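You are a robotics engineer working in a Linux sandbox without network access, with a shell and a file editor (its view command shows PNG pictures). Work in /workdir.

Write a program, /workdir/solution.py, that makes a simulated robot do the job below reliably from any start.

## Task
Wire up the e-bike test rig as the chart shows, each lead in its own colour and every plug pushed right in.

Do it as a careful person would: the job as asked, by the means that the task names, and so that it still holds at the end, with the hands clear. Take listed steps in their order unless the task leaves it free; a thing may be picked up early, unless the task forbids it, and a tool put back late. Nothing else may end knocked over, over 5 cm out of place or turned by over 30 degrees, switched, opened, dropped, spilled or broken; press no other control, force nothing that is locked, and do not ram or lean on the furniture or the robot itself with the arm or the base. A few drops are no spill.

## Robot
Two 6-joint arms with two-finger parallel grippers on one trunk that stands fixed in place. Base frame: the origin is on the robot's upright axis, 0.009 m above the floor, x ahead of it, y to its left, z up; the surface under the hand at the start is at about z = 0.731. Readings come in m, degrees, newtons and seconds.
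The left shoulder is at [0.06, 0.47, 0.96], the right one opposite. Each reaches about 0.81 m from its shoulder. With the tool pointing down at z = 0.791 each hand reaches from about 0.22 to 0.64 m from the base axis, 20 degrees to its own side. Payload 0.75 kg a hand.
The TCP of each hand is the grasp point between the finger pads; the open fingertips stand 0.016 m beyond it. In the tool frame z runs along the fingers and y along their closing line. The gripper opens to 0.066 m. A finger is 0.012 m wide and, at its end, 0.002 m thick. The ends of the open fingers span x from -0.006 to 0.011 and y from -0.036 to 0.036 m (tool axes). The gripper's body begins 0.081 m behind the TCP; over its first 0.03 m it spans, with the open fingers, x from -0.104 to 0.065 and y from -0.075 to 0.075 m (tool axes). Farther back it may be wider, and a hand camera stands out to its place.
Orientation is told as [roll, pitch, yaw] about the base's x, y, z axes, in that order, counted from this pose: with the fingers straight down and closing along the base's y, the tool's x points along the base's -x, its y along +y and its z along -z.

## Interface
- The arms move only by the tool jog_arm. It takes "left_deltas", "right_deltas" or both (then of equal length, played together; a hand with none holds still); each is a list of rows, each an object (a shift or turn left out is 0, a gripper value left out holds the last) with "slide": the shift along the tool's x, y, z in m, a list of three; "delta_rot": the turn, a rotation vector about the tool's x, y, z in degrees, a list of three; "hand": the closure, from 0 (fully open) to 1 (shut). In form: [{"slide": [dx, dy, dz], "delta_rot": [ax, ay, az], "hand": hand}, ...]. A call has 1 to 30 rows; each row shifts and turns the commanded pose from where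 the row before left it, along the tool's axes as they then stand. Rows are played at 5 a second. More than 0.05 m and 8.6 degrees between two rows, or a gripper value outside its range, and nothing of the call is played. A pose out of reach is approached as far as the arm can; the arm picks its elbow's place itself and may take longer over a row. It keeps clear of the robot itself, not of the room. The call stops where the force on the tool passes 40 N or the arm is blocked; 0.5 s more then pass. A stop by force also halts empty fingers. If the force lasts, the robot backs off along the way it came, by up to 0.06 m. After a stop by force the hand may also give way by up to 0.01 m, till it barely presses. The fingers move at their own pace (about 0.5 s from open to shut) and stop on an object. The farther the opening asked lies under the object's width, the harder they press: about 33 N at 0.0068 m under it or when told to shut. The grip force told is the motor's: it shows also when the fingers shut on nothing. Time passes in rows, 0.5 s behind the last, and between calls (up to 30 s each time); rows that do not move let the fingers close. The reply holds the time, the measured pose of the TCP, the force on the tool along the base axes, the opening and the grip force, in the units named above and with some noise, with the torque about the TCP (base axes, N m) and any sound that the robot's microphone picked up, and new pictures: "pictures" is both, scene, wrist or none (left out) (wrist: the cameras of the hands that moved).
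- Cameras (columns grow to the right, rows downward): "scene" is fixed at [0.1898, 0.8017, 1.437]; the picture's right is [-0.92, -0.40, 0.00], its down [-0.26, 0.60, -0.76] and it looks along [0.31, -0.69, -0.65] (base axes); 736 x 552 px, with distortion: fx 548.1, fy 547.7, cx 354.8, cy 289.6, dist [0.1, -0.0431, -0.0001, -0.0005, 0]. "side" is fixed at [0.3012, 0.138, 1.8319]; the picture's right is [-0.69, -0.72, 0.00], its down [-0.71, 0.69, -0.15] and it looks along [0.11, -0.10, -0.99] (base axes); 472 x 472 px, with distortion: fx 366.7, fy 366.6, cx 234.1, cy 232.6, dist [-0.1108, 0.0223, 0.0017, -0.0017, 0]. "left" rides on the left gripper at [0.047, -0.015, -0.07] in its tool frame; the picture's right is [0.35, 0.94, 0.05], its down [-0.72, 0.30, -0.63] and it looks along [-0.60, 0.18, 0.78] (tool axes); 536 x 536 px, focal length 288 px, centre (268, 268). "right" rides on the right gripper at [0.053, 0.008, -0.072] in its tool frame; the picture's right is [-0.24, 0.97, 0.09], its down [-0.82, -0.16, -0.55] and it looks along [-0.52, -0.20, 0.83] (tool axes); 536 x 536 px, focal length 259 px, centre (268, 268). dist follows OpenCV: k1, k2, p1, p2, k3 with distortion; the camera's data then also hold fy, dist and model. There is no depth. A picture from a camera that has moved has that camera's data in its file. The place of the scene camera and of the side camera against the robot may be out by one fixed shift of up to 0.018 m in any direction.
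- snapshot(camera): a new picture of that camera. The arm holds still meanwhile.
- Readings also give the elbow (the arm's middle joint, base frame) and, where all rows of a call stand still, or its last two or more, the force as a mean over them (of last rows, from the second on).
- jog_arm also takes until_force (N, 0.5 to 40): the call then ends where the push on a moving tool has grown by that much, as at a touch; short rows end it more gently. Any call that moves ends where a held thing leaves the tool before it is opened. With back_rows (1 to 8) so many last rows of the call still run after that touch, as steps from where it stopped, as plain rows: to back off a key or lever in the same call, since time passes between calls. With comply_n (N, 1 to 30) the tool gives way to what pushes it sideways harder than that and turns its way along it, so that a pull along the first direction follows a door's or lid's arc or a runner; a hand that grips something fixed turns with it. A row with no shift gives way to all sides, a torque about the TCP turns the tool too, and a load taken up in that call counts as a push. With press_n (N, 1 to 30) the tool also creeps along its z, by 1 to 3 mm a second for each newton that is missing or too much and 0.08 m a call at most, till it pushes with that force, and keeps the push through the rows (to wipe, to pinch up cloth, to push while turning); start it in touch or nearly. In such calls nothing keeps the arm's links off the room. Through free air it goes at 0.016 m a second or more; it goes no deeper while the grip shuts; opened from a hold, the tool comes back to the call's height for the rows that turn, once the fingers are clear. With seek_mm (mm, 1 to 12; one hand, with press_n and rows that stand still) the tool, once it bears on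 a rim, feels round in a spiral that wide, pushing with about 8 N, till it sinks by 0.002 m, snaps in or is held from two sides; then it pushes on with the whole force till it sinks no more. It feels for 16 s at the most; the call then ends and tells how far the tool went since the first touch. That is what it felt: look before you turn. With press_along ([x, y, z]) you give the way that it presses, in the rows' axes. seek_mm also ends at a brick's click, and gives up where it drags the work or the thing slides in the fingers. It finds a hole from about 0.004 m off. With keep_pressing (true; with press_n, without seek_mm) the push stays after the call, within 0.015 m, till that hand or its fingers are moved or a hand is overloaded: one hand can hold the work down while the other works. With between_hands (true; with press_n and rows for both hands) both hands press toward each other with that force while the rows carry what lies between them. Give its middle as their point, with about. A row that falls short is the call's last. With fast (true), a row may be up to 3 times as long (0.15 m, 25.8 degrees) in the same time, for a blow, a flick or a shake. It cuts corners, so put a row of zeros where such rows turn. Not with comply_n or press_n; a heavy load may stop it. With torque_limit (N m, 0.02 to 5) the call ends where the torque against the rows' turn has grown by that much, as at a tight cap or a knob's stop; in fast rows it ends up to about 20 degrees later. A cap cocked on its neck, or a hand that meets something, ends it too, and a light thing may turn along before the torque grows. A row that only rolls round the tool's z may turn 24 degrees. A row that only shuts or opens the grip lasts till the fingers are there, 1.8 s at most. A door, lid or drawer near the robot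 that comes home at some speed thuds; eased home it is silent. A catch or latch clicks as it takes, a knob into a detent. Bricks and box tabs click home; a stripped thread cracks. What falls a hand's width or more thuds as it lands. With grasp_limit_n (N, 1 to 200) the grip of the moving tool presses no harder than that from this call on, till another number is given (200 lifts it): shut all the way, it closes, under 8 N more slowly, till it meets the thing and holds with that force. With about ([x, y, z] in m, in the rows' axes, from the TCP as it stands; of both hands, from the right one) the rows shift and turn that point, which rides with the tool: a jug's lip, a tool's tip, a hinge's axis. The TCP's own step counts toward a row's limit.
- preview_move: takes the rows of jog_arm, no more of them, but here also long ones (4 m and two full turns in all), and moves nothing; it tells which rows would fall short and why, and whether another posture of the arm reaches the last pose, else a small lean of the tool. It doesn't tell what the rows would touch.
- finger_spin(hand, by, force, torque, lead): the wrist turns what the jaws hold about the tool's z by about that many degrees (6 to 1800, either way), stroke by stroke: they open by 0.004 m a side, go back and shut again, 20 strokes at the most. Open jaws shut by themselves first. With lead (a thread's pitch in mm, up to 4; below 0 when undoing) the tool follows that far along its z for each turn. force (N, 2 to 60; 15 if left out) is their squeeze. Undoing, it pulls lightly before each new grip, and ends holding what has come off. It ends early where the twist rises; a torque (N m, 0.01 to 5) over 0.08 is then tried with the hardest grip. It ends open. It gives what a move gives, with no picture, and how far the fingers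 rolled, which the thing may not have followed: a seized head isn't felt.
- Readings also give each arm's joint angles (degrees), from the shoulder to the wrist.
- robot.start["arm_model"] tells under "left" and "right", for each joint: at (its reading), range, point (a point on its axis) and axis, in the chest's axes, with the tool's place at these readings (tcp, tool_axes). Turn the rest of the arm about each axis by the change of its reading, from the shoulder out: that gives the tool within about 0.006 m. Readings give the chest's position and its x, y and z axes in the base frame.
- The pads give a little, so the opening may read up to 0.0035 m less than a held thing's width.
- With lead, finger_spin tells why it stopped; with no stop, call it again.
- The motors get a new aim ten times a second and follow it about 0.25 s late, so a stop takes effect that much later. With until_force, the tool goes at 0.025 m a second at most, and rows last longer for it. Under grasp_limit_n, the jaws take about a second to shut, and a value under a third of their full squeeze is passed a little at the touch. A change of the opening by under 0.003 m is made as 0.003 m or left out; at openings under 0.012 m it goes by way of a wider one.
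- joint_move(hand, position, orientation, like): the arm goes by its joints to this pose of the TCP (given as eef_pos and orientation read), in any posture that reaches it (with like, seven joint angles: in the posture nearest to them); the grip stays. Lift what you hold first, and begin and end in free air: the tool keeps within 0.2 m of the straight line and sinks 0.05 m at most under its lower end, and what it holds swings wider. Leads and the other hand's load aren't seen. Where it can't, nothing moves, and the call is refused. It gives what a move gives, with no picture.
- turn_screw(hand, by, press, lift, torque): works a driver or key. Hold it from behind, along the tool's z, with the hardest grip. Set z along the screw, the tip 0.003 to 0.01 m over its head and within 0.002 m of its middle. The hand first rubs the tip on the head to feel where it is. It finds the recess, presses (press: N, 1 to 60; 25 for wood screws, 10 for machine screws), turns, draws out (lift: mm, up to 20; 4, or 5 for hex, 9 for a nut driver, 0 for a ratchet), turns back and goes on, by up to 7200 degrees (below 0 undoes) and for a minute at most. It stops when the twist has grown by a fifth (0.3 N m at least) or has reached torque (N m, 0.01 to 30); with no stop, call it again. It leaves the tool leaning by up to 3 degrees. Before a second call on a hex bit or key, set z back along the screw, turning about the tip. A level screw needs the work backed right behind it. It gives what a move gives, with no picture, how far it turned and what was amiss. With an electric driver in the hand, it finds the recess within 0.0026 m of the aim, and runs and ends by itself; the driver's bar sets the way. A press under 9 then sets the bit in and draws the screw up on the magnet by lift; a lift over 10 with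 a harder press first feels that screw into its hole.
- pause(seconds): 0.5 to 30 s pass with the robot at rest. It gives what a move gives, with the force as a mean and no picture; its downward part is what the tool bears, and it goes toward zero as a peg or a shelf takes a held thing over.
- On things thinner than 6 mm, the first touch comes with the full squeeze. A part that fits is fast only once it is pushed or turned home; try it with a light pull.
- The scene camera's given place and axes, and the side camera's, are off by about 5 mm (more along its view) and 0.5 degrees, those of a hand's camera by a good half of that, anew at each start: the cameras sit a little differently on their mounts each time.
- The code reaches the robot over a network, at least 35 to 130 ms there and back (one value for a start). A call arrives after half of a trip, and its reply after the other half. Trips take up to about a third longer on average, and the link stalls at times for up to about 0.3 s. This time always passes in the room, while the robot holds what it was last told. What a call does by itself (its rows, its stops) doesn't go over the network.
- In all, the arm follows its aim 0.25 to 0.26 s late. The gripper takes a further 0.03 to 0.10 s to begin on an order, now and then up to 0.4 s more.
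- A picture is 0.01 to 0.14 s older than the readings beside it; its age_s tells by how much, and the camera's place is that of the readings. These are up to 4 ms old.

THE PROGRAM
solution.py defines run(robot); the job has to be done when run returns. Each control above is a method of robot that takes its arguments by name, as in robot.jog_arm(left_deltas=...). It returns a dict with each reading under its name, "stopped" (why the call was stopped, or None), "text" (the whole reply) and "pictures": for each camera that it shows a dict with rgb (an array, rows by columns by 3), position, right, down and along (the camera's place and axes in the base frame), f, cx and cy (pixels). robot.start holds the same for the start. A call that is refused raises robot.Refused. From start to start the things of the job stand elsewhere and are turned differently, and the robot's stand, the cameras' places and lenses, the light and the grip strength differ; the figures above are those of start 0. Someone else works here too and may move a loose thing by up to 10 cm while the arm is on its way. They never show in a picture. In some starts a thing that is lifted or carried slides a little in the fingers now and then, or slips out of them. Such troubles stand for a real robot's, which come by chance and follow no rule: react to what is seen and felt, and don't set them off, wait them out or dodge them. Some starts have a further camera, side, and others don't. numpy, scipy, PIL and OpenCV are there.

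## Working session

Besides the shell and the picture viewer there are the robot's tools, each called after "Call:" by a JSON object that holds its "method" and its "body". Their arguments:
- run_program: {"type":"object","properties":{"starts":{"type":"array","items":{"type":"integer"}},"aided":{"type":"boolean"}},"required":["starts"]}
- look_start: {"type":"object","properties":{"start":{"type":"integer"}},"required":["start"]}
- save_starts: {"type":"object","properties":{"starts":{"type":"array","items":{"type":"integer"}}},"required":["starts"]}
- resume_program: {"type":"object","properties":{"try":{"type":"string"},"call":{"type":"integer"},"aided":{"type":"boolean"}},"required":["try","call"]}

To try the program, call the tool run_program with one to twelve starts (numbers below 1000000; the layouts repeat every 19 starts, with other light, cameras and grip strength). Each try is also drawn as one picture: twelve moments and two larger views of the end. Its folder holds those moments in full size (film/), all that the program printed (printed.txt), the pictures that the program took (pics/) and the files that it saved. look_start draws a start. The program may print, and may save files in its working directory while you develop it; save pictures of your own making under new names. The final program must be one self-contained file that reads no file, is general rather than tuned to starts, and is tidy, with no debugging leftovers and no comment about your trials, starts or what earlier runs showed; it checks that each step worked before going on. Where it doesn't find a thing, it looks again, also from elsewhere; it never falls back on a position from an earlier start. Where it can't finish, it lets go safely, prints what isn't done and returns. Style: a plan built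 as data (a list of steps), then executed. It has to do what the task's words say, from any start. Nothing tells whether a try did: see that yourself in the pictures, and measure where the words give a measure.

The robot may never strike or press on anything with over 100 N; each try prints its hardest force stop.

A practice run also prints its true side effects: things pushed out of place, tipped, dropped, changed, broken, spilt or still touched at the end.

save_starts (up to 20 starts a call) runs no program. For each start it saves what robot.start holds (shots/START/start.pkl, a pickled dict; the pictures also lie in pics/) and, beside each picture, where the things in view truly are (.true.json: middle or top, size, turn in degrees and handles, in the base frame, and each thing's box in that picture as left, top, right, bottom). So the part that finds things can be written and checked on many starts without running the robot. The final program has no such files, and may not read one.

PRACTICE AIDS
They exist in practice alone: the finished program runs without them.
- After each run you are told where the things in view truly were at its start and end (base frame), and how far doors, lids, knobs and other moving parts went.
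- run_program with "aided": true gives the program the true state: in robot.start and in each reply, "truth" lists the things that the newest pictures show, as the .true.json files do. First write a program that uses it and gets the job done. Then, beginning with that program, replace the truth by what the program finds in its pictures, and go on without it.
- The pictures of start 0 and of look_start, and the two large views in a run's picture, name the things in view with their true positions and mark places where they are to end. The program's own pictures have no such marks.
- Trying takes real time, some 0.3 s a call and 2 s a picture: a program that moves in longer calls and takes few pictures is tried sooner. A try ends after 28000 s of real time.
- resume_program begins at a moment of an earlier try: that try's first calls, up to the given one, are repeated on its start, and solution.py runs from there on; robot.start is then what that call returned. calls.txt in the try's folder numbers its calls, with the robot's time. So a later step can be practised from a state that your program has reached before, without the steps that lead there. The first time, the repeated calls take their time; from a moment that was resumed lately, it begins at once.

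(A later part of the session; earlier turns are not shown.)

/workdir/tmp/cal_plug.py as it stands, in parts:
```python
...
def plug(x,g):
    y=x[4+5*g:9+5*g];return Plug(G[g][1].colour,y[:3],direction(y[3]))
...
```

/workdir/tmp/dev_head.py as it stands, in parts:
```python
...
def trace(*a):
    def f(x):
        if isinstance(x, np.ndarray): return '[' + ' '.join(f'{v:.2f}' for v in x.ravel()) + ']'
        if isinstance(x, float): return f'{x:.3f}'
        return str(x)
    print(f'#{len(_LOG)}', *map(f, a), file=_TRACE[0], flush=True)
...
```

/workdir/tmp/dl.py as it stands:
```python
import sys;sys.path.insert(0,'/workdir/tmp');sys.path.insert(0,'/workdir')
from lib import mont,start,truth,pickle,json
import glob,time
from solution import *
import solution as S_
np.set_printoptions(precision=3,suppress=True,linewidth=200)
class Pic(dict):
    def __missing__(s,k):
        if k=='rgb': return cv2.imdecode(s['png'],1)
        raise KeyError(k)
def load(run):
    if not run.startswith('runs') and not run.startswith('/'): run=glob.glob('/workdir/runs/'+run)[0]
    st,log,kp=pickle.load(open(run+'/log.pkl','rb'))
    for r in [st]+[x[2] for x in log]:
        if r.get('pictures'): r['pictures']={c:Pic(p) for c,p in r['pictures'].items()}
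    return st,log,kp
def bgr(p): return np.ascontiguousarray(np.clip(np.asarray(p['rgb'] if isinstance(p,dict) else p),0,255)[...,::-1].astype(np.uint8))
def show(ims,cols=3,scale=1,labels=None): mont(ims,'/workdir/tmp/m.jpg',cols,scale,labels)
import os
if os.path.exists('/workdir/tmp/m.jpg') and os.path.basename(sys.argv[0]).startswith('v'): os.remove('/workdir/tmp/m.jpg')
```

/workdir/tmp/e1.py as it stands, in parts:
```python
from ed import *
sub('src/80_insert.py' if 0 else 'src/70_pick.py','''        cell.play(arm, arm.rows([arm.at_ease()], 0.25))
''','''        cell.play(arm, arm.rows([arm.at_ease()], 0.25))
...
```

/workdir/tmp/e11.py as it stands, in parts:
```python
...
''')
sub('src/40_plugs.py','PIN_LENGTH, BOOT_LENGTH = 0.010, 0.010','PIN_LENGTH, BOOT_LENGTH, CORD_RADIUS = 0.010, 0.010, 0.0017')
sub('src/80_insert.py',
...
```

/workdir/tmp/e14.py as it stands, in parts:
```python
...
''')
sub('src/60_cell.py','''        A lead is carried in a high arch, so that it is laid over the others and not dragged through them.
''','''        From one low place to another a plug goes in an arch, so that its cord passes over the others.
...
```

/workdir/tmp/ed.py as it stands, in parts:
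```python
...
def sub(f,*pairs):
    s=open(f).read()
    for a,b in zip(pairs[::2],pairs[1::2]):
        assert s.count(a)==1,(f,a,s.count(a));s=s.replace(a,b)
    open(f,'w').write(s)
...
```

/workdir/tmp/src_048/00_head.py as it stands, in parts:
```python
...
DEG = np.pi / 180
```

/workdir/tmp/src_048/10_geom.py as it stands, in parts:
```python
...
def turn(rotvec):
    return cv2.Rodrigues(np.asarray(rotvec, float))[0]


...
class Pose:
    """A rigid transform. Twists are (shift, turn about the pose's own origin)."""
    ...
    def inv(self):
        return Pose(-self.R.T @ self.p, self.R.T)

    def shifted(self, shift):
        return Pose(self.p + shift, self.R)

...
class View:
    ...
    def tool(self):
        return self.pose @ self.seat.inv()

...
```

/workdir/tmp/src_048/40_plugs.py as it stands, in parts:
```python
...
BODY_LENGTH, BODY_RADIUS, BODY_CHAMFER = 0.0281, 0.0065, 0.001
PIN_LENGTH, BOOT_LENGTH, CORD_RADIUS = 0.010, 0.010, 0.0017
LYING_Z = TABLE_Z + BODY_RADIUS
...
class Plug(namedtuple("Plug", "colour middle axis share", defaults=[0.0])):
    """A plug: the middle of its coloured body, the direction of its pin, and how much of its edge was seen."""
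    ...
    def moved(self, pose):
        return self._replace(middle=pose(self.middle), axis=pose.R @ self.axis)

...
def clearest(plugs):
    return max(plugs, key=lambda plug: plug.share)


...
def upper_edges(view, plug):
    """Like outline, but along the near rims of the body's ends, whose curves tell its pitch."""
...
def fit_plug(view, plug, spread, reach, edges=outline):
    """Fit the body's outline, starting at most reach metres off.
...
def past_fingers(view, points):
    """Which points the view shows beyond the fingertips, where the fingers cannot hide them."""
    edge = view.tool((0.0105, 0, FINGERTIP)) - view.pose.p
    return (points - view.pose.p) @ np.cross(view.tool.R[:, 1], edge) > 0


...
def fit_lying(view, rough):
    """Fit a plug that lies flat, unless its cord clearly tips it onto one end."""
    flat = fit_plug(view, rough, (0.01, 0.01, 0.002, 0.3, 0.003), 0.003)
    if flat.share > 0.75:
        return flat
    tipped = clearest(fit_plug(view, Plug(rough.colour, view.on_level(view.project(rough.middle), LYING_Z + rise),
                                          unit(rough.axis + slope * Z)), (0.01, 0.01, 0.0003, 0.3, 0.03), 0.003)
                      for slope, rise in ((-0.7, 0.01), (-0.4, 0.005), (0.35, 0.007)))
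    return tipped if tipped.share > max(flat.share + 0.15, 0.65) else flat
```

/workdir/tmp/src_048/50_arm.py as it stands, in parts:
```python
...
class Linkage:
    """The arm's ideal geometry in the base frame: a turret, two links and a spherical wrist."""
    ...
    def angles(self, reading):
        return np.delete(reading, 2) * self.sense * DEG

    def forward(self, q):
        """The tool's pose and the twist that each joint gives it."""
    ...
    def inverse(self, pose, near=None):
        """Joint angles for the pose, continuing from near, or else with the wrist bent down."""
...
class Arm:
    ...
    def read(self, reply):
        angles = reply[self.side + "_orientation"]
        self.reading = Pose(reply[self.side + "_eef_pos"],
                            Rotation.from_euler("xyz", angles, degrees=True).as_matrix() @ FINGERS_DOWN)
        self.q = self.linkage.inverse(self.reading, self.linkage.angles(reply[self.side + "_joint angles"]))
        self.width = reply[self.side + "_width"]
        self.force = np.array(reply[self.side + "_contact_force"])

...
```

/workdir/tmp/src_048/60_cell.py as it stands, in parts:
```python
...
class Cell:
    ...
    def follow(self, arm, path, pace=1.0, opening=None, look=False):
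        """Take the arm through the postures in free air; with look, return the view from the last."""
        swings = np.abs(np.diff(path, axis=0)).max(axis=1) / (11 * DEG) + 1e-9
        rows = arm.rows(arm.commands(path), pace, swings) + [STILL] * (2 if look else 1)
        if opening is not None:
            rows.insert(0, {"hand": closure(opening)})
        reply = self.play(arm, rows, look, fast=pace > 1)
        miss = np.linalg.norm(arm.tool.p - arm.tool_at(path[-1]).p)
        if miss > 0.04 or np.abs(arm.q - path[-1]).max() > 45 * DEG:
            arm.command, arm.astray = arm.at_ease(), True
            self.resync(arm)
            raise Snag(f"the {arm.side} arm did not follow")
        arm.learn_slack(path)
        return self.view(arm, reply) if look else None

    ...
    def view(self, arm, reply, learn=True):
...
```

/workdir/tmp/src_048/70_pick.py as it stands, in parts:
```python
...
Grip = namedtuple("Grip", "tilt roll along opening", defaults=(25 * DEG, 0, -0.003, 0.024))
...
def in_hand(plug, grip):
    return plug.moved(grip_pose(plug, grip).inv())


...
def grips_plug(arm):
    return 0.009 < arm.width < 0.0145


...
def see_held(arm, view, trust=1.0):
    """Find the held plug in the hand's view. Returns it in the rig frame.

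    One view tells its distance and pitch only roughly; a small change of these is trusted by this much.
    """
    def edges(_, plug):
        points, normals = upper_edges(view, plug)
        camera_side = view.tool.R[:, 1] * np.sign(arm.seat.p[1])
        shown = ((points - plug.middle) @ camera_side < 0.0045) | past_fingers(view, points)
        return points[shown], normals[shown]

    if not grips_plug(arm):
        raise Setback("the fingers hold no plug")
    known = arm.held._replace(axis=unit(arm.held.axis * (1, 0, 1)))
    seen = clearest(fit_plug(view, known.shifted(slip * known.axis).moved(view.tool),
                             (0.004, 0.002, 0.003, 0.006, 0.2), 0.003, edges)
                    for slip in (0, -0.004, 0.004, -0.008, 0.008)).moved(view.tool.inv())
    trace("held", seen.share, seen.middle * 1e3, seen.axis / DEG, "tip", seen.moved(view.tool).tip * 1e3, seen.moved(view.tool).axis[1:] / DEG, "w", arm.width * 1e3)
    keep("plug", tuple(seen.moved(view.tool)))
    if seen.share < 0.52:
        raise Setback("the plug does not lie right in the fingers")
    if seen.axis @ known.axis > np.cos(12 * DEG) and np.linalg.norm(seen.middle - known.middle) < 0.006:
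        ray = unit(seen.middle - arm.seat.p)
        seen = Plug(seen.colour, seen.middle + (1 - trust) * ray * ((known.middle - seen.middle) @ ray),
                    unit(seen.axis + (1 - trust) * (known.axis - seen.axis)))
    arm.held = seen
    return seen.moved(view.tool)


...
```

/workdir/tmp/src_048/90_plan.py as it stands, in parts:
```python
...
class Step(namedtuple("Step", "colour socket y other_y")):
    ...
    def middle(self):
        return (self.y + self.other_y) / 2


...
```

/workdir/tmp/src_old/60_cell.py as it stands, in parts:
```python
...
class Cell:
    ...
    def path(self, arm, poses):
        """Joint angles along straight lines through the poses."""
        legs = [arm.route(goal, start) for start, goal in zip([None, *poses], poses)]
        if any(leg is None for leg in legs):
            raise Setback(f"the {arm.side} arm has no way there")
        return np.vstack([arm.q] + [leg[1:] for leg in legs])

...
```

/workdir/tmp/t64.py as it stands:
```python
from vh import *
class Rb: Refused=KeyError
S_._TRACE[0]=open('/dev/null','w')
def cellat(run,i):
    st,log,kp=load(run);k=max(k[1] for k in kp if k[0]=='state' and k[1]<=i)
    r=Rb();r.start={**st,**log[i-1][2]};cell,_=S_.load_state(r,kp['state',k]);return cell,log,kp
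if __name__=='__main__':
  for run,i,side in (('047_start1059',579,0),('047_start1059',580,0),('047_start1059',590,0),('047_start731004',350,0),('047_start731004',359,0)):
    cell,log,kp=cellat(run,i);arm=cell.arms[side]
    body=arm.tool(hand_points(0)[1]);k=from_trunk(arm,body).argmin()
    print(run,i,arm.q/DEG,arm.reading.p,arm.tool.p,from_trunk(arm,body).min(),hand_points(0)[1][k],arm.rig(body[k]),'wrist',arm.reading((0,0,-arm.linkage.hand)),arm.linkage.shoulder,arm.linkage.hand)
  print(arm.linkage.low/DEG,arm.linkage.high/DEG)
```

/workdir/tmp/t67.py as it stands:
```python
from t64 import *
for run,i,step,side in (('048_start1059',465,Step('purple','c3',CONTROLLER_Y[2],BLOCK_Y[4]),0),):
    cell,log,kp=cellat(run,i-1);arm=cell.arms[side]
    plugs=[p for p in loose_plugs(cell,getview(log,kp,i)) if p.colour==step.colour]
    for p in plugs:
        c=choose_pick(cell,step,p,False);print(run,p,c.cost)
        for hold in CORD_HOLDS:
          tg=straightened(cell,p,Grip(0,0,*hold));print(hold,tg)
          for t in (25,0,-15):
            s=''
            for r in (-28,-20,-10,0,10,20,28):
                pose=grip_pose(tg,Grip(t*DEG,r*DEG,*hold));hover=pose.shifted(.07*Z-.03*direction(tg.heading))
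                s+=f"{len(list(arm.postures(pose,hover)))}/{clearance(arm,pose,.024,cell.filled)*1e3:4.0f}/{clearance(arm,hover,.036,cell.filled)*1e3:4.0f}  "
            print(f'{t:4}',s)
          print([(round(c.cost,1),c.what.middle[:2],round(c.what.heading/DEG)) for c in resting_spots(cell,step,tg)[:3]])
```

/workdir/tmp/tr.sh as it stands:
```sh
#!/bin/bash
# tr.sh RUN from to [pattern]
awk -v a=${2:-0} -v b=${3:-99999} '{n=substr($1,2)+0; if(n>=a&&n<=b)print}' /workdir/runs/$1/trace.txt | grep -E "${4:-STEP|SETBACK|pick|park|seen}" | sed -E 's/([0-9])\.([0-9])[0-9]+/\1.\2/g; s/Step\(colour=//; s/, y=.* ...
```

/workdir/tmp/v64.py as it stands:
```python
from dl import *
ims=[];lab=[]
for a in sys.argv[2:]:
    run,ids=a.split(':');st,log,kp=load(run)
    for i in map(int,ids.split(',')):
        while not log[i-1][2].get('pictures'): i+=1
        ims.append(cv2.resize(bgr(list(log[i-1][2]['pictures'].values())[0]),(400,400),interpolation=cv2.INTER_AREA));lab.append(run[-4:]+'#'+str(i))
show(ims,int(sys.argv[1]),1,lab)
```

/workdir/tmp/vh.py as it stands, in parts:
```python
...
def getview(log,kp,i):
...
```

```bash
cd /workdir/tmp && ./tr.sh 048_start3002 13 17 "." 260 30; cat > t70.py <<'E'
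from t64 import *
import sys
run=sys.argv[1];ids=[int(a) for a in sys.argv[2:]]
st,log,kp=load(run)
for i in ids:
    n,k,r,_=log[i-1];prev=log[i-2][2]
    side='left' if 'left_deltas' in k else 'right'
    L=Linkage(st,side)
    q=L.angles(prev[side+'_joint angles']);pose=L.forward(q)[0]
    print(i,side,{a:b for a,b in k.items() if 'deltas' not in a},'t',prev['time'],r['time'])
    print('  start',np.round(q/DEG),pose.p)
    for row in k[side+'_deltas']:
        pose=pose@Pose(row.get('slide',(0,0,0)),turn(np.array(row.get('delta_rot',(0,0,0)))*DEG));q=L.inverse(pose,q)
        print('     ',np.round(q/DEG),np.round(pose.p,3))
    print('  end',np.round(L.angles(r[side+'_joint angles'])/DEG),r[side+'_eef_pos'],r['stopped'])
E
python3 t70.py 048_start3002 14 15 | head -50
```

```text
#13 slack right lead [0.1 -0.4 -0.8 -0.2 0.0 0.1] way ++--+- miss [0.4 -4.3 -1.6 -0.9 0.1 -0.1]
#13 cal right 35 [-1.1 -1.1 0.2 0.3 -0.5 -0.3] 0.9
#14 !! 35.4 stopped in row 5 (right hand): the force on the tool passed its limit at 44 N (the readings are from after the stop); the commanded pose is now the measured one
#15 slack right lead [-0.7 -1.1 0.0 0.5 0.8 0.0] way 0--++- miss [-1.7 5.3 1.1 0.2 -0.6 1.0]
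#17 slack right lead [-0.4 -1.1 -0.1 0.3 0.1 -0.2] way --++++ miss [-0.6 1.1 -0.6 -0.1 0.1 -0.2]
14 right {'fast': True, 'pictures': 'none'} t 33.6 35.4
  start [  53.   66.   32.  -39.   45. -128.] [0.564 0.052 0.854]
      [  51.   55.   48.  -35.   48. -116.] [0.548 0.007 0.869]
      [  50.   47.   59.  -32.   50. -104.] [ 0.53  -0.035  0.88 ]
      [ 48.  39.  69. -28.  53. -92.] [ 0.512 -0.077  0.891]
      [ 46.  33.  76. -25.  55. -81.] [ 0.494 -0.118  0.902]
      [ 44.  27.  83. -22.  58. -70.] [ 0.477 -0.158  0.912]
      [ 41.  22.  89. -19.  60. -59.] [ 0.461 -0.197  0.922]
      [ 38.  16.  94. -16.  62. -48.] [ 0.445 -0.235  0.932]
      [ 34.  11.  99. -13.  65. -38.] [ 0.429 -0.271  0.942]
      [ 30.   7. 103. -10.  67. -28.] [ 0.414 -0.306  0.951]
      [ 25.   2. 107.  -8.  69. -18.] [ 0.4  -0.34  0.96]
      [ 20.  -2. 110.  -5.  71.  -9.] [ 0.386 -0.372  0.969]
      [ 14.  -5. 113.  -3.  73.  -0.] [ 0.372 -0.403  0.977]
      [  8.  -9. 115.  -1.  74.   8.] [ 0.36  -0.432  0.985]
      [  8.  -9. 115.  -1.  74.   8.] [ 0.36  -0.432  0.985]
  end [ 48.  53.  67. -29.  52. -95.] [0.5011, -0.088, 0.7692] stopped in row 5 (right hand): the force on the tool passed its limit at 44 N (the readings are from after the stop); the commanded pose is now the measured one
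15 right {'fast': False, 'pictures': 'none'} t 35.4 36.9
  start [ 48.  53.  67. -29.  52. -95.] [ 0.501 -0.089  0.769]
      [ 48.  50.  67. -29.  53. -96.] [ 0.503 -0.088  0.792]
      [ 48.  48.  66. -28.  55. -97.] [ 0.504 -0.088  0.815]
      [ 48.  46.  66. -27.  58. -98.] [ 0.504 -0.088  0.838]
      [ 48.  46.  66. -27.  58. -98.] [ 0.504 -0.088  0.838]
  end [ 49.  47.  66. -28.  56. -98.] [0.4998, -0.0824, 0.8278] None
```

```bash
cd /workdir/tmp && ./tr.sh 048_start1059 436 480 "STEP|SETBACK|pick|park|seen|held|grasp|loose|!!|hoist" 200 40; python3 v64.py 3 048_start1059:443,447,448,449,464,465 2>&1 | tail -3; grep -n "RIG_STEPS\|TABLE_Z =" ../src/30_rig.py
```

```text
#437 seen purple -0.2 1.0 [10.6 0.0 -0.0] [0.2 0.8]
#437 STEP 'purple', 'controller 3'
#438 loose purple(-165,1,-31.0,77,0,100%) orange(-148,14,-32.2,78,0,94%) orange(-184,27,-30.5,72,0,92%)
#438 pick 3.8 left [-164.5 0.8 -30.9] 76.5 [19.0 0.0 -3.0] True [-12.6 9.1 128.3 13.9 57.8 39.5]
#439 loose purple(-165,-0,-29.1,76,-0,97%) orange(-185,27,-30.0,71,0,92%) orange(-148,14,-32.3,77,0,92%)
#443 grasp -5.5 20.0 9.9
#444 held 0.7 [2.8 -1.1 21.2] [50.5 -0.3 26.9] tip [-164.7 1.4 23.8] [54.8 -9.0] w 9.4
#445 held 0.6 [3.4 -1.4 20.9] [53.8 -1.6 19.5] tip [-39.7 21.1 36.5] [0.0 8.3] w 9.4
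#447 held 0.6 [4.3 -1.6 19.7] [55.5 -1.7 14.0] tip [-6.0 19.5 6.0] [-0.2 9.0] w 9.4
#458 !! 644.1 stopped in row 1 (left hand): the held thing left the tool; the commanded pose is now the measured one
#459 SETBACK the fingers hold no plug
#461 STEP 'purple', 'controller 3'
#464 loose orange(-184,26,-29.0,71,0,100%) orange(-146,11,-29.6,73,0,100%) purple(-11,19,-22.5,-177,-0,92%)
#464 SETBACK no hand can take the plug where it lies
#464 STEP 'purple', 'controller 3'
#465 loose orange(-184,27,-29.1,71,0,100%) orange(-146,11,-29.6,73,0,100%) purple(-12,19,-21.7,-177,-0,99%)
#465 SETBACK no hand can take the plug where it lies
#465 STEP 'purple', 'controller 3'
#466 loose orange(-185,26,-29.7,71,0,100%) orange(-146,11,-29.0,73,0,100%) purple(-12,19,-21.6,-176,-0,96%)
#466 SETBACK no hand can take the plug where it lies
#466 STEP 'purple', 'controller 3'
#467 loose orange(-184,26,-28.7,71,0,100%) orange(-146,12,-29.2,74,0,100%) purple(-12,19,-22.2,-176,-0,94%)
#467 SETBACK no hand can take the plug where it lies
#467 STEP 'purple', 'controller 3'
#468 loose orange(-184,26,-28.8,72,0,100%) orange(-146,11,-29.2,74,0,100%) purple(-12,18,-22.4,-177,-0,96%)
#468 SETBACK no hand can take the plug where it lies
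#468 STEP 'purple', 'controller 3'
#469 loose orange(-184,26,-29.2,71,0,100%) orange(-146,11,-29.8,73,0,100%) purple(-11,19,-22.3,-177,-0,97%)
#469 SETBACK no hand can take the plug where it lies
#469 STEP 'orange', 'controller 5'
#470 loose orange(-185,26,-29.8,71,-0,100%) purple(-9,13,-23.6,-177,-0,99%) green(-213,388,-31.4,92,-0,85%) green(-261,386,-31.3,92,-0,81%)
#471 loose purple(-8,29,-25.7,-177,-0,97%) orange(-185,29,-31.9,71,-0,90%) orange(-146,13,-31.5,73,-0,90%)
#471 pick 0.4 left [-184.7 25.6 -29.7] 71.1 [25.0 0.0 -3.0] True [-18.0 7.0 134.0 18.5 59.5 36.2]
#472 loose orange(-145,11,-29.6,73,-0,100%) orange(-184,26,-29.9,71,0,99%)
#477 grasp -3.0 30.0 11.2
#478 held 0.9 [2.5 0.0 11.7] [51.3 0.0 25.4] tip [-183.0 28.2 33.4] [54.1 -1.4] w 11.2
#479 hoist [-161.6 -1.3 255.0] [-156.7 -0.6 259.9] [-24.8 -34.7 134.4 41.2 69.7 98.7]
#480 hoist [-130.0 -1.3 510.0] [-126.3 3.3 513.7] [-17.4 -38.8 98.8 40.9 69.8 99.4]
5:TABLE_Z = -0.035
10:RIG_STEPS = ((0, 0.035), (0.06, 0.17), (0.19, 0.33))  # front and top of ports, handlebar and chart
```

View /workdir/tmp/m.jpg

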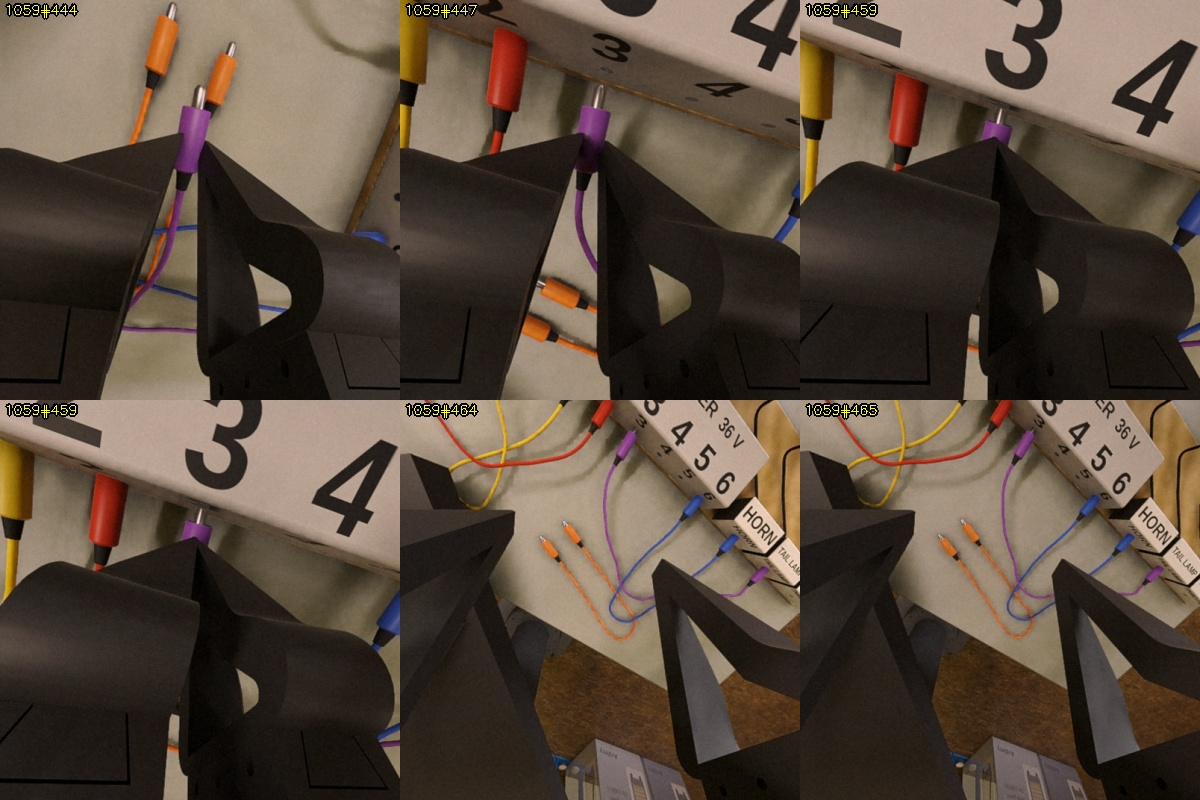

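```bash
cd /workdir/tmp && cat > t71.py <<'E'
import glob,re,numpy as np
rows=[]
for f in sorted(glob.glob('../runs/03[6-9]*/trace.txt')+glob.glob('../runs/040*/trace.txt')+glob.glob('../runs/04[78]*/trace.txt')):
    L=open(f).read().split('\n');cur=None;last=None
    for l in L:
        w=l.split()
        if len(w)<2: continue
        if w[1]=='held':
            v=[float(x) for x in re.findall(r'-?\d+\.\d+',l)];last=v
        if w[1]=='entry' and last: cur=[f.split('/')[2],w[0],last[-1],last[3]-(last[1]-1)*last[6]/last[4],last[0],last[6]]
        if cur and w[1] in('STEP','SETBACK'):
            rows.append(cur+[w[1]=='STEP',' '.join(w[2:]) if w[1]=='SETBACK' else '']);cur=None
W=np.array([r[2] for r in rows]);D=np.array([r[3] for r in rows]);ok=np.array([r[6] for r in rows])
for a,b in zip([0,9.5,10,10.3,10.6,10.9,11.2,11.5],[9.5,10,10.3,10.6,10.9,11.2,11.5,20]):
    m=(W>=a)&(W<b);print('w',a,b,m.sum(),(~ok[m]).sum())
for a,b in zip([0,8,10,12,14,15,16,17,18,19],[8,10,12,14,15,16,17,18,19,30]):
    m=(D>=a)&(D<b);print('d',a,b,m.sum(),(~ok[m]).sum())
for r in rows:
    if not r[6] or r[2]<10.2: print(r[0],r[1],*[round(x,1) for x in r[2:6]],r[7])
E
python3 t71.py | head -70
```

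```text
w 0 9.5 1 1
w 9.5 10 0 0
w 10 10.3 0 0
w 10.3 10.6 0 0
w 10.6 10.9 0 0
w 10.9 11.2 38 3
w 11.2 11.5 417 16
w 11.5 20 67 1
d 0 8 13 2
d 8 10 31 1
d 10 12 200 5
d 12 14 210 4
d 14 15 36 5
d 15 16 15 1
d 16 17 10 1
d 17 18 3 0
d 18 19 2 0
d 19 30 2 1
038_start1002 #164 11.2 14.4 0.9 30.7 the plug is not right in
038_start1030 #562 11.2 12.3 0.8 27.4 the plug is not right in
038_start114 #32 11.6 14.5 0.9 30.2 the plug is not right in
039_start1009 #99 11.2 15.3 0.6 34.9 the plug does not lie right in the fingers
039_start1012 #325 11.2 14.7 0.8 19.5 the plug is not right in
039_start1013 #213 11.4 14.8 0.9 21.6 the plug is not right in
039_start1013 #751 11.2 12.7 0.9 24.6 the plug is not right in
039_start1013 #905 11.1 3.3 0.9 37.2 the plug is not right in
039_start1013 #990 11.1 5.3 0.9 25.6 the plug is not right in
040_start1013 #319 11.2 16.4 0.9 26.0 the plug is not right in
040_start1015 #56 11.3 12.3 0.9 22.4 the plug is not right in
047_start1022 #525 11.2 11.6 0.9 26.1 the plug is not right in
047_start1059 #38 11.4 10.7 1.0 19.2 the plug is not right in
048_start1059 #288 11.2 11.0 0.8 26.9 the plug did not go into the socket
048_start1059 #445 9.4 20.0 0.7 19.5 the fingers hold no plug
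048_start3000 #139 11.3 31.6 0.7 27.0 the plug did not go into the socket
048_start3000 #429 11.2 14.7 0.8 27.3 the plug is not right in
048_start3000 #525 11.3 8.5 0.7 29.5 the plug is not right in
048_start3003 #34 11.1 10.9 0.9 30.3 the plug is not right in
048_start3003 #95 11.4 12.2 0.9 25.8 the plug did not go into the socket
048_start3005 #380 11.2 11.9 0.8 27.0 the plug is not right in
```

```bash
cd /workdir/tmp && cat ../runs/0[34]*/trace.txt | awk '$2=="held"{printf "%.1f\n",$NF}' | sort -n | uniq -c | head -12;  cat ../runs/0[34]*/trace.txt | awk '$2=="grasp" && $3>-20 && $5>7{printf "%.1f\n",$5}' | sort -n | uniq -c | head -14; ./tr.sh 048_start3000 125 215 "STEP|SETBACK|pick|park|seen|held|grasp|!!|retilt|entry" 200 40
```

```text
      3 9.4
      2 10.9
      6 11.0
    151 11.1
   1256 11.2
    347 11.3
    266 11.4
    256 11.5
    123 11.6
      6 11.7
     22 11.8
      1 13.3
      1 9.9
     44 11.1
    397 11.2
    130 11.3
    107 11.4
    101 11.5
     53 11.6
      5 11.7
      9 11.8
      2 11.9
      1 13.3
#125 STEP 'purple', 'TAIL LAMP'
#127 pick 0.3 right [-42.2 -340.3 -32.0] -66.1 [25.0 0.0 -3.0] True [29.7 32.4 91.5 -24.9 60.6 -71.5]
#133 grasp -3.0 30.0 11.3
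#134 held 0.7 [-4.2 -4.9 28.4] [50.8 -0.0 26.4] tip [-36.1 -342.5 15.7] [-52.3 -2.6] w 11.3
#139 held 0.7 [-4.1 -4.9 28.8] [50.5 -0.0 27.0] tip [-38.0 -269.6 32.0] [-0.1 -0.4] w 11.3
#139 entry 0.0 0.0 [28.0 19.3 114.1 -22.9 24.0 -132.2]
#141 held 0.7 [-4.2 -5.1 29.7] [52.1 0.0 23.7] tip [-5.6 -269.4 2.4] [-0.1 3.6] w 11.2
#163 held 0.7 [-4.0 -4.8 28.8] [52.1 -0.0 23.8] tip [3.5 -269.0 1.0] [0.0 1.9] w 11.2
#167 held 0.7 [-4.1 -4.8 29.1] [51.9 -0.0 24.2] tip [-5.7 -269.7 0.0] [0.1 1.2] w 11.2
#194 held 0.7 [-4.0 -4.8 28.2] [51.2 -0.0 25.6] tip [3.0 -269.1 -3.2] [-0.4 -1.5] w 11.2
#198 held 0.7 [-4.5 -5.0 29.6] [52.0 0.0 23.9] tip [-5.6 -268.9 4.2] [-0.0 1.7] w 11.2
```

```bash
cd /workdir/tmp && ./tr.sh 048_start3000 126 136 "." 200 40;./tr.sh 048_start3000 198 300 "STEP|SETBACK|pick|park|seen|held|grasp|!!|retilt|entry" 200 40; python3 vh.py 048_start3000 3 400 134 139 141 163 194 198
```

```text
#126 slack left lead [0.1 -0.1 -0.2 -0.2 0.5 -0.0] way +00-+- miss [-1.7 0.4 -3.6 0.1 0.4 0.2]
#127 slack right lead [-0.1 0.0 -1.4 0.1 0.5 0.1] way ++-+++ miss [-1.1 1.4 -2.6 0.1 0.0 0.1]
#127 cal right 9 [1.5 -0.3 0.3 -0.0 -0.2 0.0] 0.8
#127 loose red(-242,-304,-33.2,-68,-0,100%) purple(-42,-340,-32.0,-66,0,100%) purple(-75,-381,-33.0,-66,-0,99%) red(-197,-286,-32.2,-68,-0,97%)
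#127 pick 0.3 right [-42.2 -340.3 -32.0] -66.1 [25.0 0.0 -3.0] True [29.7 32.4 91.5 -24.9 60.6 -71.5]
#128 slack right lead [0.1 -0.0 -0.5 -0.2 0.2 0.0] way +++--- miss [-0.1 -1.7 -0.7 0.0 0.2 -0.0]
#128 cal right 14 [0.0 -0.3 0.6 -0.0 -0.2 -0.0] 0.8
#128 loose purple(-44,-340,-29.5,-66,0,100%) purple(-77,-380,-29.9,-65,0,89%)
#129 slack right lead [-0.0 -0.0 -0.3 -0.2 0.0 0.2] way 0++--0 miss [0.7 -1.5 0.5 -0.0 0.0 -0.2]
#130 lower [-0.5 -1.8 3.8 0.0 0.0 -0.3] [0.6 0.9 1.2]
#131 lower [0.2 -1.9 -0.8 -0.0 0.1 -0.5] [-3.9 -1.0 1.2]
#132 lower [1.9 -1.2 -0.8 -0.0 -0.3 -0.2] [1.8 2.0 7.7]
#133 grasp -3.0 30.0 11.3
#134 slack right lead [0.2 -1.7 -0.8 -0.1 -0.0 0.2] way +-0++- miss [1.6 -1.0 0.2 0.1 0.0 -0.2]
#134 cal right 12 [0.1 -0.3 0.5 0.1 -0.2 0.0] 0.8
#134 held 0.7 [-4.2 -4.9 28.4] [50.8 -0.0 26.4] tip [-36.1 -342.5 15.7] [-52.3 -2.6] w 11.3
#135 slack right lead [-0.1 -1.4 -0.7 -0.0 -0.0 -0.1] way --0++- miss [2.7 0.5 2.7 0.2 -0.4 -0.2]
#135 hoist [-92.0 -314.9 255.0] [-82.8 -325.2 266.4] [27.6 4.1 91.8 -20.0 70.0 -134.5]
#136 slack right lead [0.2 -0.9 -0.8 -0.4 -0.2 0.3] way +--00- miss [0.2 -0.6 3.1 0.1 -0.2 0.1]
#136 hoist [-130.0 -314.9 510.0] [-128.1 -328.5 521.3] [29.6 -14.5 74.5 -19.5 70.1 -135.1]
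#198 held 0.7 [-4.5 -5.0 29.6] [52.0 0.0 23.9] tip [-5.6 -268.9 4.2] [-0.0 1.7] w 11.2
#224 held 0.7 [-4.4 -4.9 29.5] [52.2 -0.0 23.5] tip [3.3 -269.4 1.1] [-0.3 1.1] w 11.2
#228 held 0.7 [-4.6 -5.0 29.6] [51.8 -0.1 24.3] tip [-7.6 -269.7 5.4] [-0.0 0.0] w 11.2
#255 held 0.7 [-5.1 -5.3 30.5] [52.2 -0.0 23.6] tip [3.1 -269.9 3.0] [-0.4 0.2] w 11.2
#257 SETBACK the plug did not go into the socket
#264 park 2.0 [-140.0 -120.0 -28.5] -90.0 [54.0 50.5 53.6 -11.8 95.8 -37.7]
#271 STEP 'purple', 'TAIL LAMP'
#276 pick 1.3 right [-153.0 149.0 -32.6] 47.0 [31.0 0.0 -3.0] True [65.6 46.6 67.0 -7.7 37.3 -156.7]
#284 grasp -8.0 20.0 11.9
#285 held 0.9 [14.1 -0.1 18.5] [49.9 -0.0 28.0] tip [-131.9 156.2 38.2] [41.6 1.8] w 11.5
#290 held 0.8 [14.0 -0.0 18.9] [50.2 0.2 27.5] tip [-40.3 -269.2 32.6] [0.1 0.6] w 11.3
#290 entry 0.1 0.0 [29.8 20.3 118.0 -34.8 19.6 -118.6]
#292 held 0.8 [14.3 0.2 17.4] [49.5 0.0 28.7] tip [-7.3 -270.0 1.7] [0.3 -1.2] w 11.3
```

View /workdir/tmp/m.jpg

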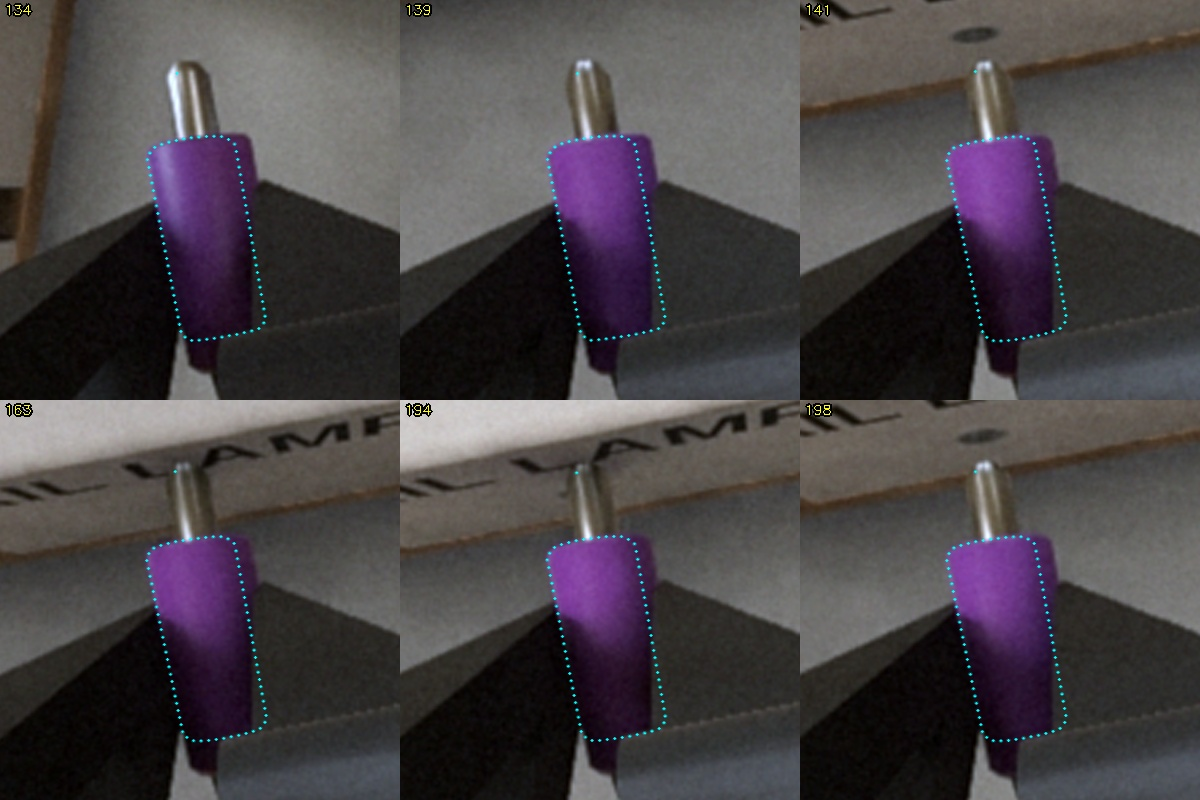

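```bash
cd /workdir/tmp && cat ../runs/0{3[6-9],4}*/trace.txt | awk '$2=="held"{printf "%.0f\n",$5*2}' | sort -n | uniq -c | tr '\n' ';'; cat > t72.py <<'E'
from t64 import *
run,i='048_start3000',134
cell,log,kp=cellat(run,i);arm=cell.arms[1];view=getview(log,kp,i);arm.seat=view.seat
print(arm.seat.p)
def edges(_, plug):
        points, normals = upper_edges(view, plug)
        camera_side = view.tool.R[:, 1] * np.sign(arm.seat.p[1])
        shown = ((points - plug.middle) @ camera_side < 0.0045) | past_fingers(view, points)
        return points[shown], normals[shown]
known=in_hand(Plug('purple',LYING_Z*Z,X),Grip());print(known)
for sp in ((0.004, 0.002, 0.003, 0.006, 0.2),(0.004, 0.001, 0.002, 0.006, 0.2),(0.004, 0.0007, 0.0015, 0.006, 0.2)):
  for slip in (0,-.004,.004,-.008,.008):
    p=fit_plug(view,known.shifted(slip*known.axis).moved(view.tool),sp,0.003,edges).moved(view.tool.inv());print(slip,p.middle*1e3,p.axis/DEG,p.share)
E
python3 t72.py
```

```text
      1 -14;      2 -11;      9 -10;      2 -8;      4 -7;      1 -6;      1 -5;      2 -4;      6 -3;     15 -2;    228 -1;    662 -0;    602 0;    293 1;     43 2;      4 3;      1 7;[ 0.044  0.02  -0.074]
Plug(colour='purple', middle=array([0.004, 0.   , 0.013]), axis=array([0.906, 0.   , 0.423]), share=0.0)
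0 [-4.298 -5.041 28.957] [50.616 -0.113 26.848] 0.7758620689655172
-0.004 [-0.449 -1.506 16.72 ] [50.941  0.134 26.226] 0.7241379310344828
0.004 [ 4.42  -0.567 15.457] [50.941  0.003 26.226] 0.3770491803278688
-0.008 [-3.478 -0.173  9.883] [50.944  0.015 26.22 ] 0.23076923076923078
0.008 [10.394 -0.347 17.692] [50.625  0.016 26.83 ] 0.22727272727272727
0 [-3.549 -4.373 26.348] [48.943 -0.313 29.787] 0.6724137931034483
-0.004 [-0.418 -1.472 16.655] [50.893  0.148 26.32 ] 0.711864406779661
0.004 [ 4.632 -0.434 15.118] [50.868 -0.009 26.368] 0.3870967741935484
-0.008 [-3.449 -0.138  9.845] [51.044  0.013 26.025] 0.23076923076923078
0.008 [10.493 -0.251 17.363] [50.496  0.017 27.072] 0.22727272727272727
0 [-0.3   -1.395 16.35 ] [51.245  0.08  25.627] 0.7068965517241379
-0.004 [-0.223 -1.341 16.272] [51.521  0.115 25.067] 0.6551724137931034
0.004 [ 4.814 -0.312 14.72 ] [50.521 -0.014 27.026] 0.4032258064516129
-0.008 [-3.416 -0.145  9.825] [51.118  0.012 25.88 ] 0.25
0.008 [10.499 -0.195 17.147] [50.505  0.017 27.057] 0.22727272727272727
```

```bash
cd /workdir/tmp && grep " held " ../runs/0{3[6-9],4}*/trace.txt | awk '($5>1.2||$5<-1.2){print $1,$3,$4,$5,$6,$9}' | sed 's/..\/runs\///; s/\/trace.txt//' | head -40
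```

```text
038_start13:#306 0.746 [0.47 -1.44 13.58] 11.26]
038_start16:#366 0.593 [3.07 -1.58 7.80] 1.19]
039_start1009:#98 0.683 [0.11 -3.43 15.02] 29.21]
039_start1009:#99 0.621 [-0.22 -3.67 14.36] 34.91]
039_start1009:#101 0.690 [0.05 -3.68 14.04] 34.60]
039_start1009:#120 0.690 [-0.04 -3.72 13.84] 36.20]
039_start1009:#124 0.542 [-0.04 -3.90 13.74] 35.87]
039_start1009:#147 0.603 [0.25 -3.88 12.74] 39.23]
039_start1009:#151 0.554 [1.70 -5.27 9.67] 47.06]
039_start1009:#163 0.375 [5.73 -7.18 2.16] 52.85]
039_start1009:#367 0.755 [-0.43 1.74 4.37] 11.90]
039_start1009:#451 0.566 [3.37 3.42 -5.22] 27.17]
039_start1013:#458 0.867 [5.68 1.23 12.47] 39.11]
039_start1013:#628 0.604 [-0.87 1.25 16.09] 54.73]
039_start1019:#333 0.934 [2.80 1.28 16.19] 26.44]
039_start1022:#586 0.750 [-0.74 1.22 8.35] 10.93]
040_start1022:#1304 2339.400 stopped in row hand):
040_start1022:#1304 a move was cut in
040_start1022:#1972 3671.300 stopped in row hand):
040_start1022:#1972 a move was cut in
040_start1028:#325 0.508 [2.77 -3.13 11.61] 14.07]
047_start1059:#512 0.685 [0.47 -1.78 9.10] 1.06]
047_start2002:#452 0.707 [3.66 -1.45 6.04] 1.77]
047_start731004:#368 0.648 [-0.55 -1.71 5.10] -17.41]
048_start1034:#503 0.731 [1.91 1.63 2.93] 1.56]
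048_start1059:#445 0.667 [3.47 -1.41 20.91] 19.54]
048_start1059:#447 0.615 [4.34 -1.61 19.79] 14.06]
048_start1059:#458 644.100 stopped in row hand):
048_start3000:#134 0.759 [-4.24 -4.96 28.44] 26.43]
048_start3000:#139 0.746 [-4.15 -4.98 28.85] 27.01]
048_start3000:#141 0.729 [-4.26 -5.12 29.73] 23.71]
048_start3000:#163 0.746 [-4.03 -4.84 28.82] 23.81]
048_start3000:#167 0.780 [-4.16 -4.88 29.10] 24.25]
048_start3000:#194 0.712 [-4.08 -4.80 28.27] 25.64]
048_start3000:#198 0.780 [-4.51 -5.06 29.62] 23.91]
048_start3000:#224 0.746 [-4.45 -4.93 29.51] 23.52]
048_start3000:#228 0.707 [-4.64 -5.05 29.60] 24.32]
048_start3000:#255 0.712 [-5.12 -5.32 30.50] 23.63]
048_start3000:#736 0.783 [-0.55 -2.25 23.18] 22.91]
048_start3000:#738 0.783 [-0.48 -2.27 23.02] 23.85]
```

```bash
cd /workdir/tmp && cat > e100.py <<'E'
from ed import *
sub('src/60_cell.py',
"""        swings = np.abs(np.diff(path, axis=0)).max(axis=1) / (11 * DEG) + 1e-9
""",
"""        turns = np.abs(np.diff(path, axis=0)) / DEG
        heaves = turns[:, 1] / np.interp(path[1:, 1] / DEG, (15, 45), (12, 3.3))  # stretched out, the shoulder is slow
        swings = np.maximum(turns.max(axis=1) / 11, pace * heaves) + 1e-9
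""")
sub('src/40_plugs.py',
"""    flat = fit_plug(view, rough, (0.01, 0.01, 0.002, 0.3, 0.003), 0.003)
""",
"""    if rough.middle[0] > (BODY_LENGTH / 2 + BOOT_LENGTH) * rough.axis[0]:  # the rig's shadow was taken for the boot
        rough = rough._replace(axis=-rough.axis)
    flat = fit_plug(view, rough, (0.01, 0.01, 0.002, 0.3, 0.003), 0.003)
""")
sub('src/70_pick.py',
"""    return 0.009 < arm.width < 0.0145
""",
"""    return 0.0102 < arm.width < 0.0145
""",
"""    seen = clearest(fit_plug(view, known.shifted(slip * known.axis).moved(view.tool),
                             (0.004, 0.002, 0.003, 0.006, 0.2), 0.003, edges)
                    for slip in (0, -0.004, 0.004, -0.008, 0.008)).moved(view.tool.inv())
""",
"""    seen = clearest(fitted(known.shifted(slip * known.axis)) for slip in (0, -0.004, 0.004, -0.008, 0.008))
""",
"""        return points[shown], normals[shown]

""",
"""        return points[shown], normals[shown]

    def fitted(guess):
        plug = fit_plug(view, guess.moved(view.tool), (0.004, 0.002, 0.003, 0.006, 0.2), 0.003, edges)
        plug = plug.moved(view.tool.inv())
        off_middle = max(abs(plug.middle[1]) - 0.0015, 0)  # a finger's edge can pass for the plug's
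        return plug._replace(share=plug.share - off_middle / 0.01)

""")
sub('src/70_pick.py',"off_middle = max","aside = max","- off_middle / 0.01","- aside / 0.01")
E
python3 e100.py && cd .. && ./mk.sh tmp/full.py && cd tmp && python3 t67.py | head -24
```

```text
048_start1059 Plug(colour='purple', middle=array([-0.012,  0.019, -0.022]), axis=array([0.998, 0.06 , 0.   ]), share=np.float64(0.9861111111111112)) 1.523760444032639
(-0.04, 0.018) Plug(colour='purple', middle=array([-0.012,  0.022, -0.029]), axis=array([0.98 , 0.199, 0.   ]), share=0.0)
  25 2/  10/  31  0/   9/  31  2/  10/  31  2/  11/  33  2/  15/  36  2/  22/  39  2/  13/  41  
   0 2/  -8/  30  1/  -3/  30  2/  -1/  31  1/   4/  32  1/   9/  33  2/  -1/  34  2/ -10/  36  
 -15 2/ -28/  28  1/ -20/  30  1/ -11/  31  2/  -4/  34  1/ -11/  32  1/ -20/  30  1/ -28/  28  
[(np.float64(1.3), array([-0.125, -0.03 ]), 69), (np.float64(1.3), array([-0.11,  0.  ]), 69), (np.float64(1.4), array([-0.125, -0.045]), 67)]
(-0.06, 0.02) Plug(colour='purple', middle=array([-0.016,  0.034, -0.029]), axis=array([0.887, 0.462, 0.   ]), share=0.0)
  25 1/  16/  51  1/  22/  52  2/  27/  52  2/  27/  52  2/  28/  52  2/  22/  52  2/  13/  46  
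   0 1/  17/  51  1/  18/  50  2/  18/  49  1/  16/  50  1/   9/  49  1/  -1/  46  1/ -10/  42  
 -15 1/  -1/  42  1/   4/  46  2/   1/  46  2/  -4/  47  1/ -11/  43  1/ -20/  38  1/ -28/  32  
[(np.float64(1.3), array([-0.125, -0.03 ]), 69), (np.float64(1.3), array([-0.11,  0.  ]), 69), (np.float64(1.4), array([-0.11 , -0.015]), 67)]
(-0.09, 0.022) Plug(colour='purple', middle=array([-0.025,  0.046, -0.029]), axis=array([0.771, 0.637, 0.   ]), share=0.0)
  25 1/  16/  55  1/  22/  54  2/  29/  53  2/  34/  51  2/  29/  50  2/  22/  46  2/  14/  46  
   0 1/  35/  52  1/  30/  52  1/  24/  50  1/  16/  48  1/   9/  46  1/  -1/  43  1/  -7/  41  
 -15 1/  15/  52  1/  11/  51  2/   7/  50  2/   0/  50  2/  -6/  48  2/ -11/  45  1/ -15/  39  
[(np.float64(1.3), array([-0.125, -0.03 ]), 69), (np.float64(1.3), array([-0.11,  0.  ]), 69), (np.float64(1.4), array([-0.11 , -0.015]), 67)]
(-0.12, 0.022) Plug(colour='purple', middle=array([-0.034,  0.056, -0.029]), axis=array([0.675, 0.738, 0.   ]), share=0.0)
  25 1/  16/  72  1/  22/  71  2/  29/  70  2/  34/  66  2/  29/  61  2/  22/  58  2/  16/  53  
   0 1/  48/  68  0/  50/  65  1/  48/  62  1/  39/  59  1/  30/  53  1/  21/  51  1/  15/  46  
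 -15 1/  30/  64  1/  31/  62  2/  32/  59  2/  25/  56  2/  17/  50  2/   8/  47  2/  -2/  42  
[(np.float64(1.3), array([-0.125, -0.03 ]), 69), (np.float64(1.3), array([-0.11,  0.  ]), 69), (np.float64(1.4), array([-0.11 , -0.015]), 67)]
```

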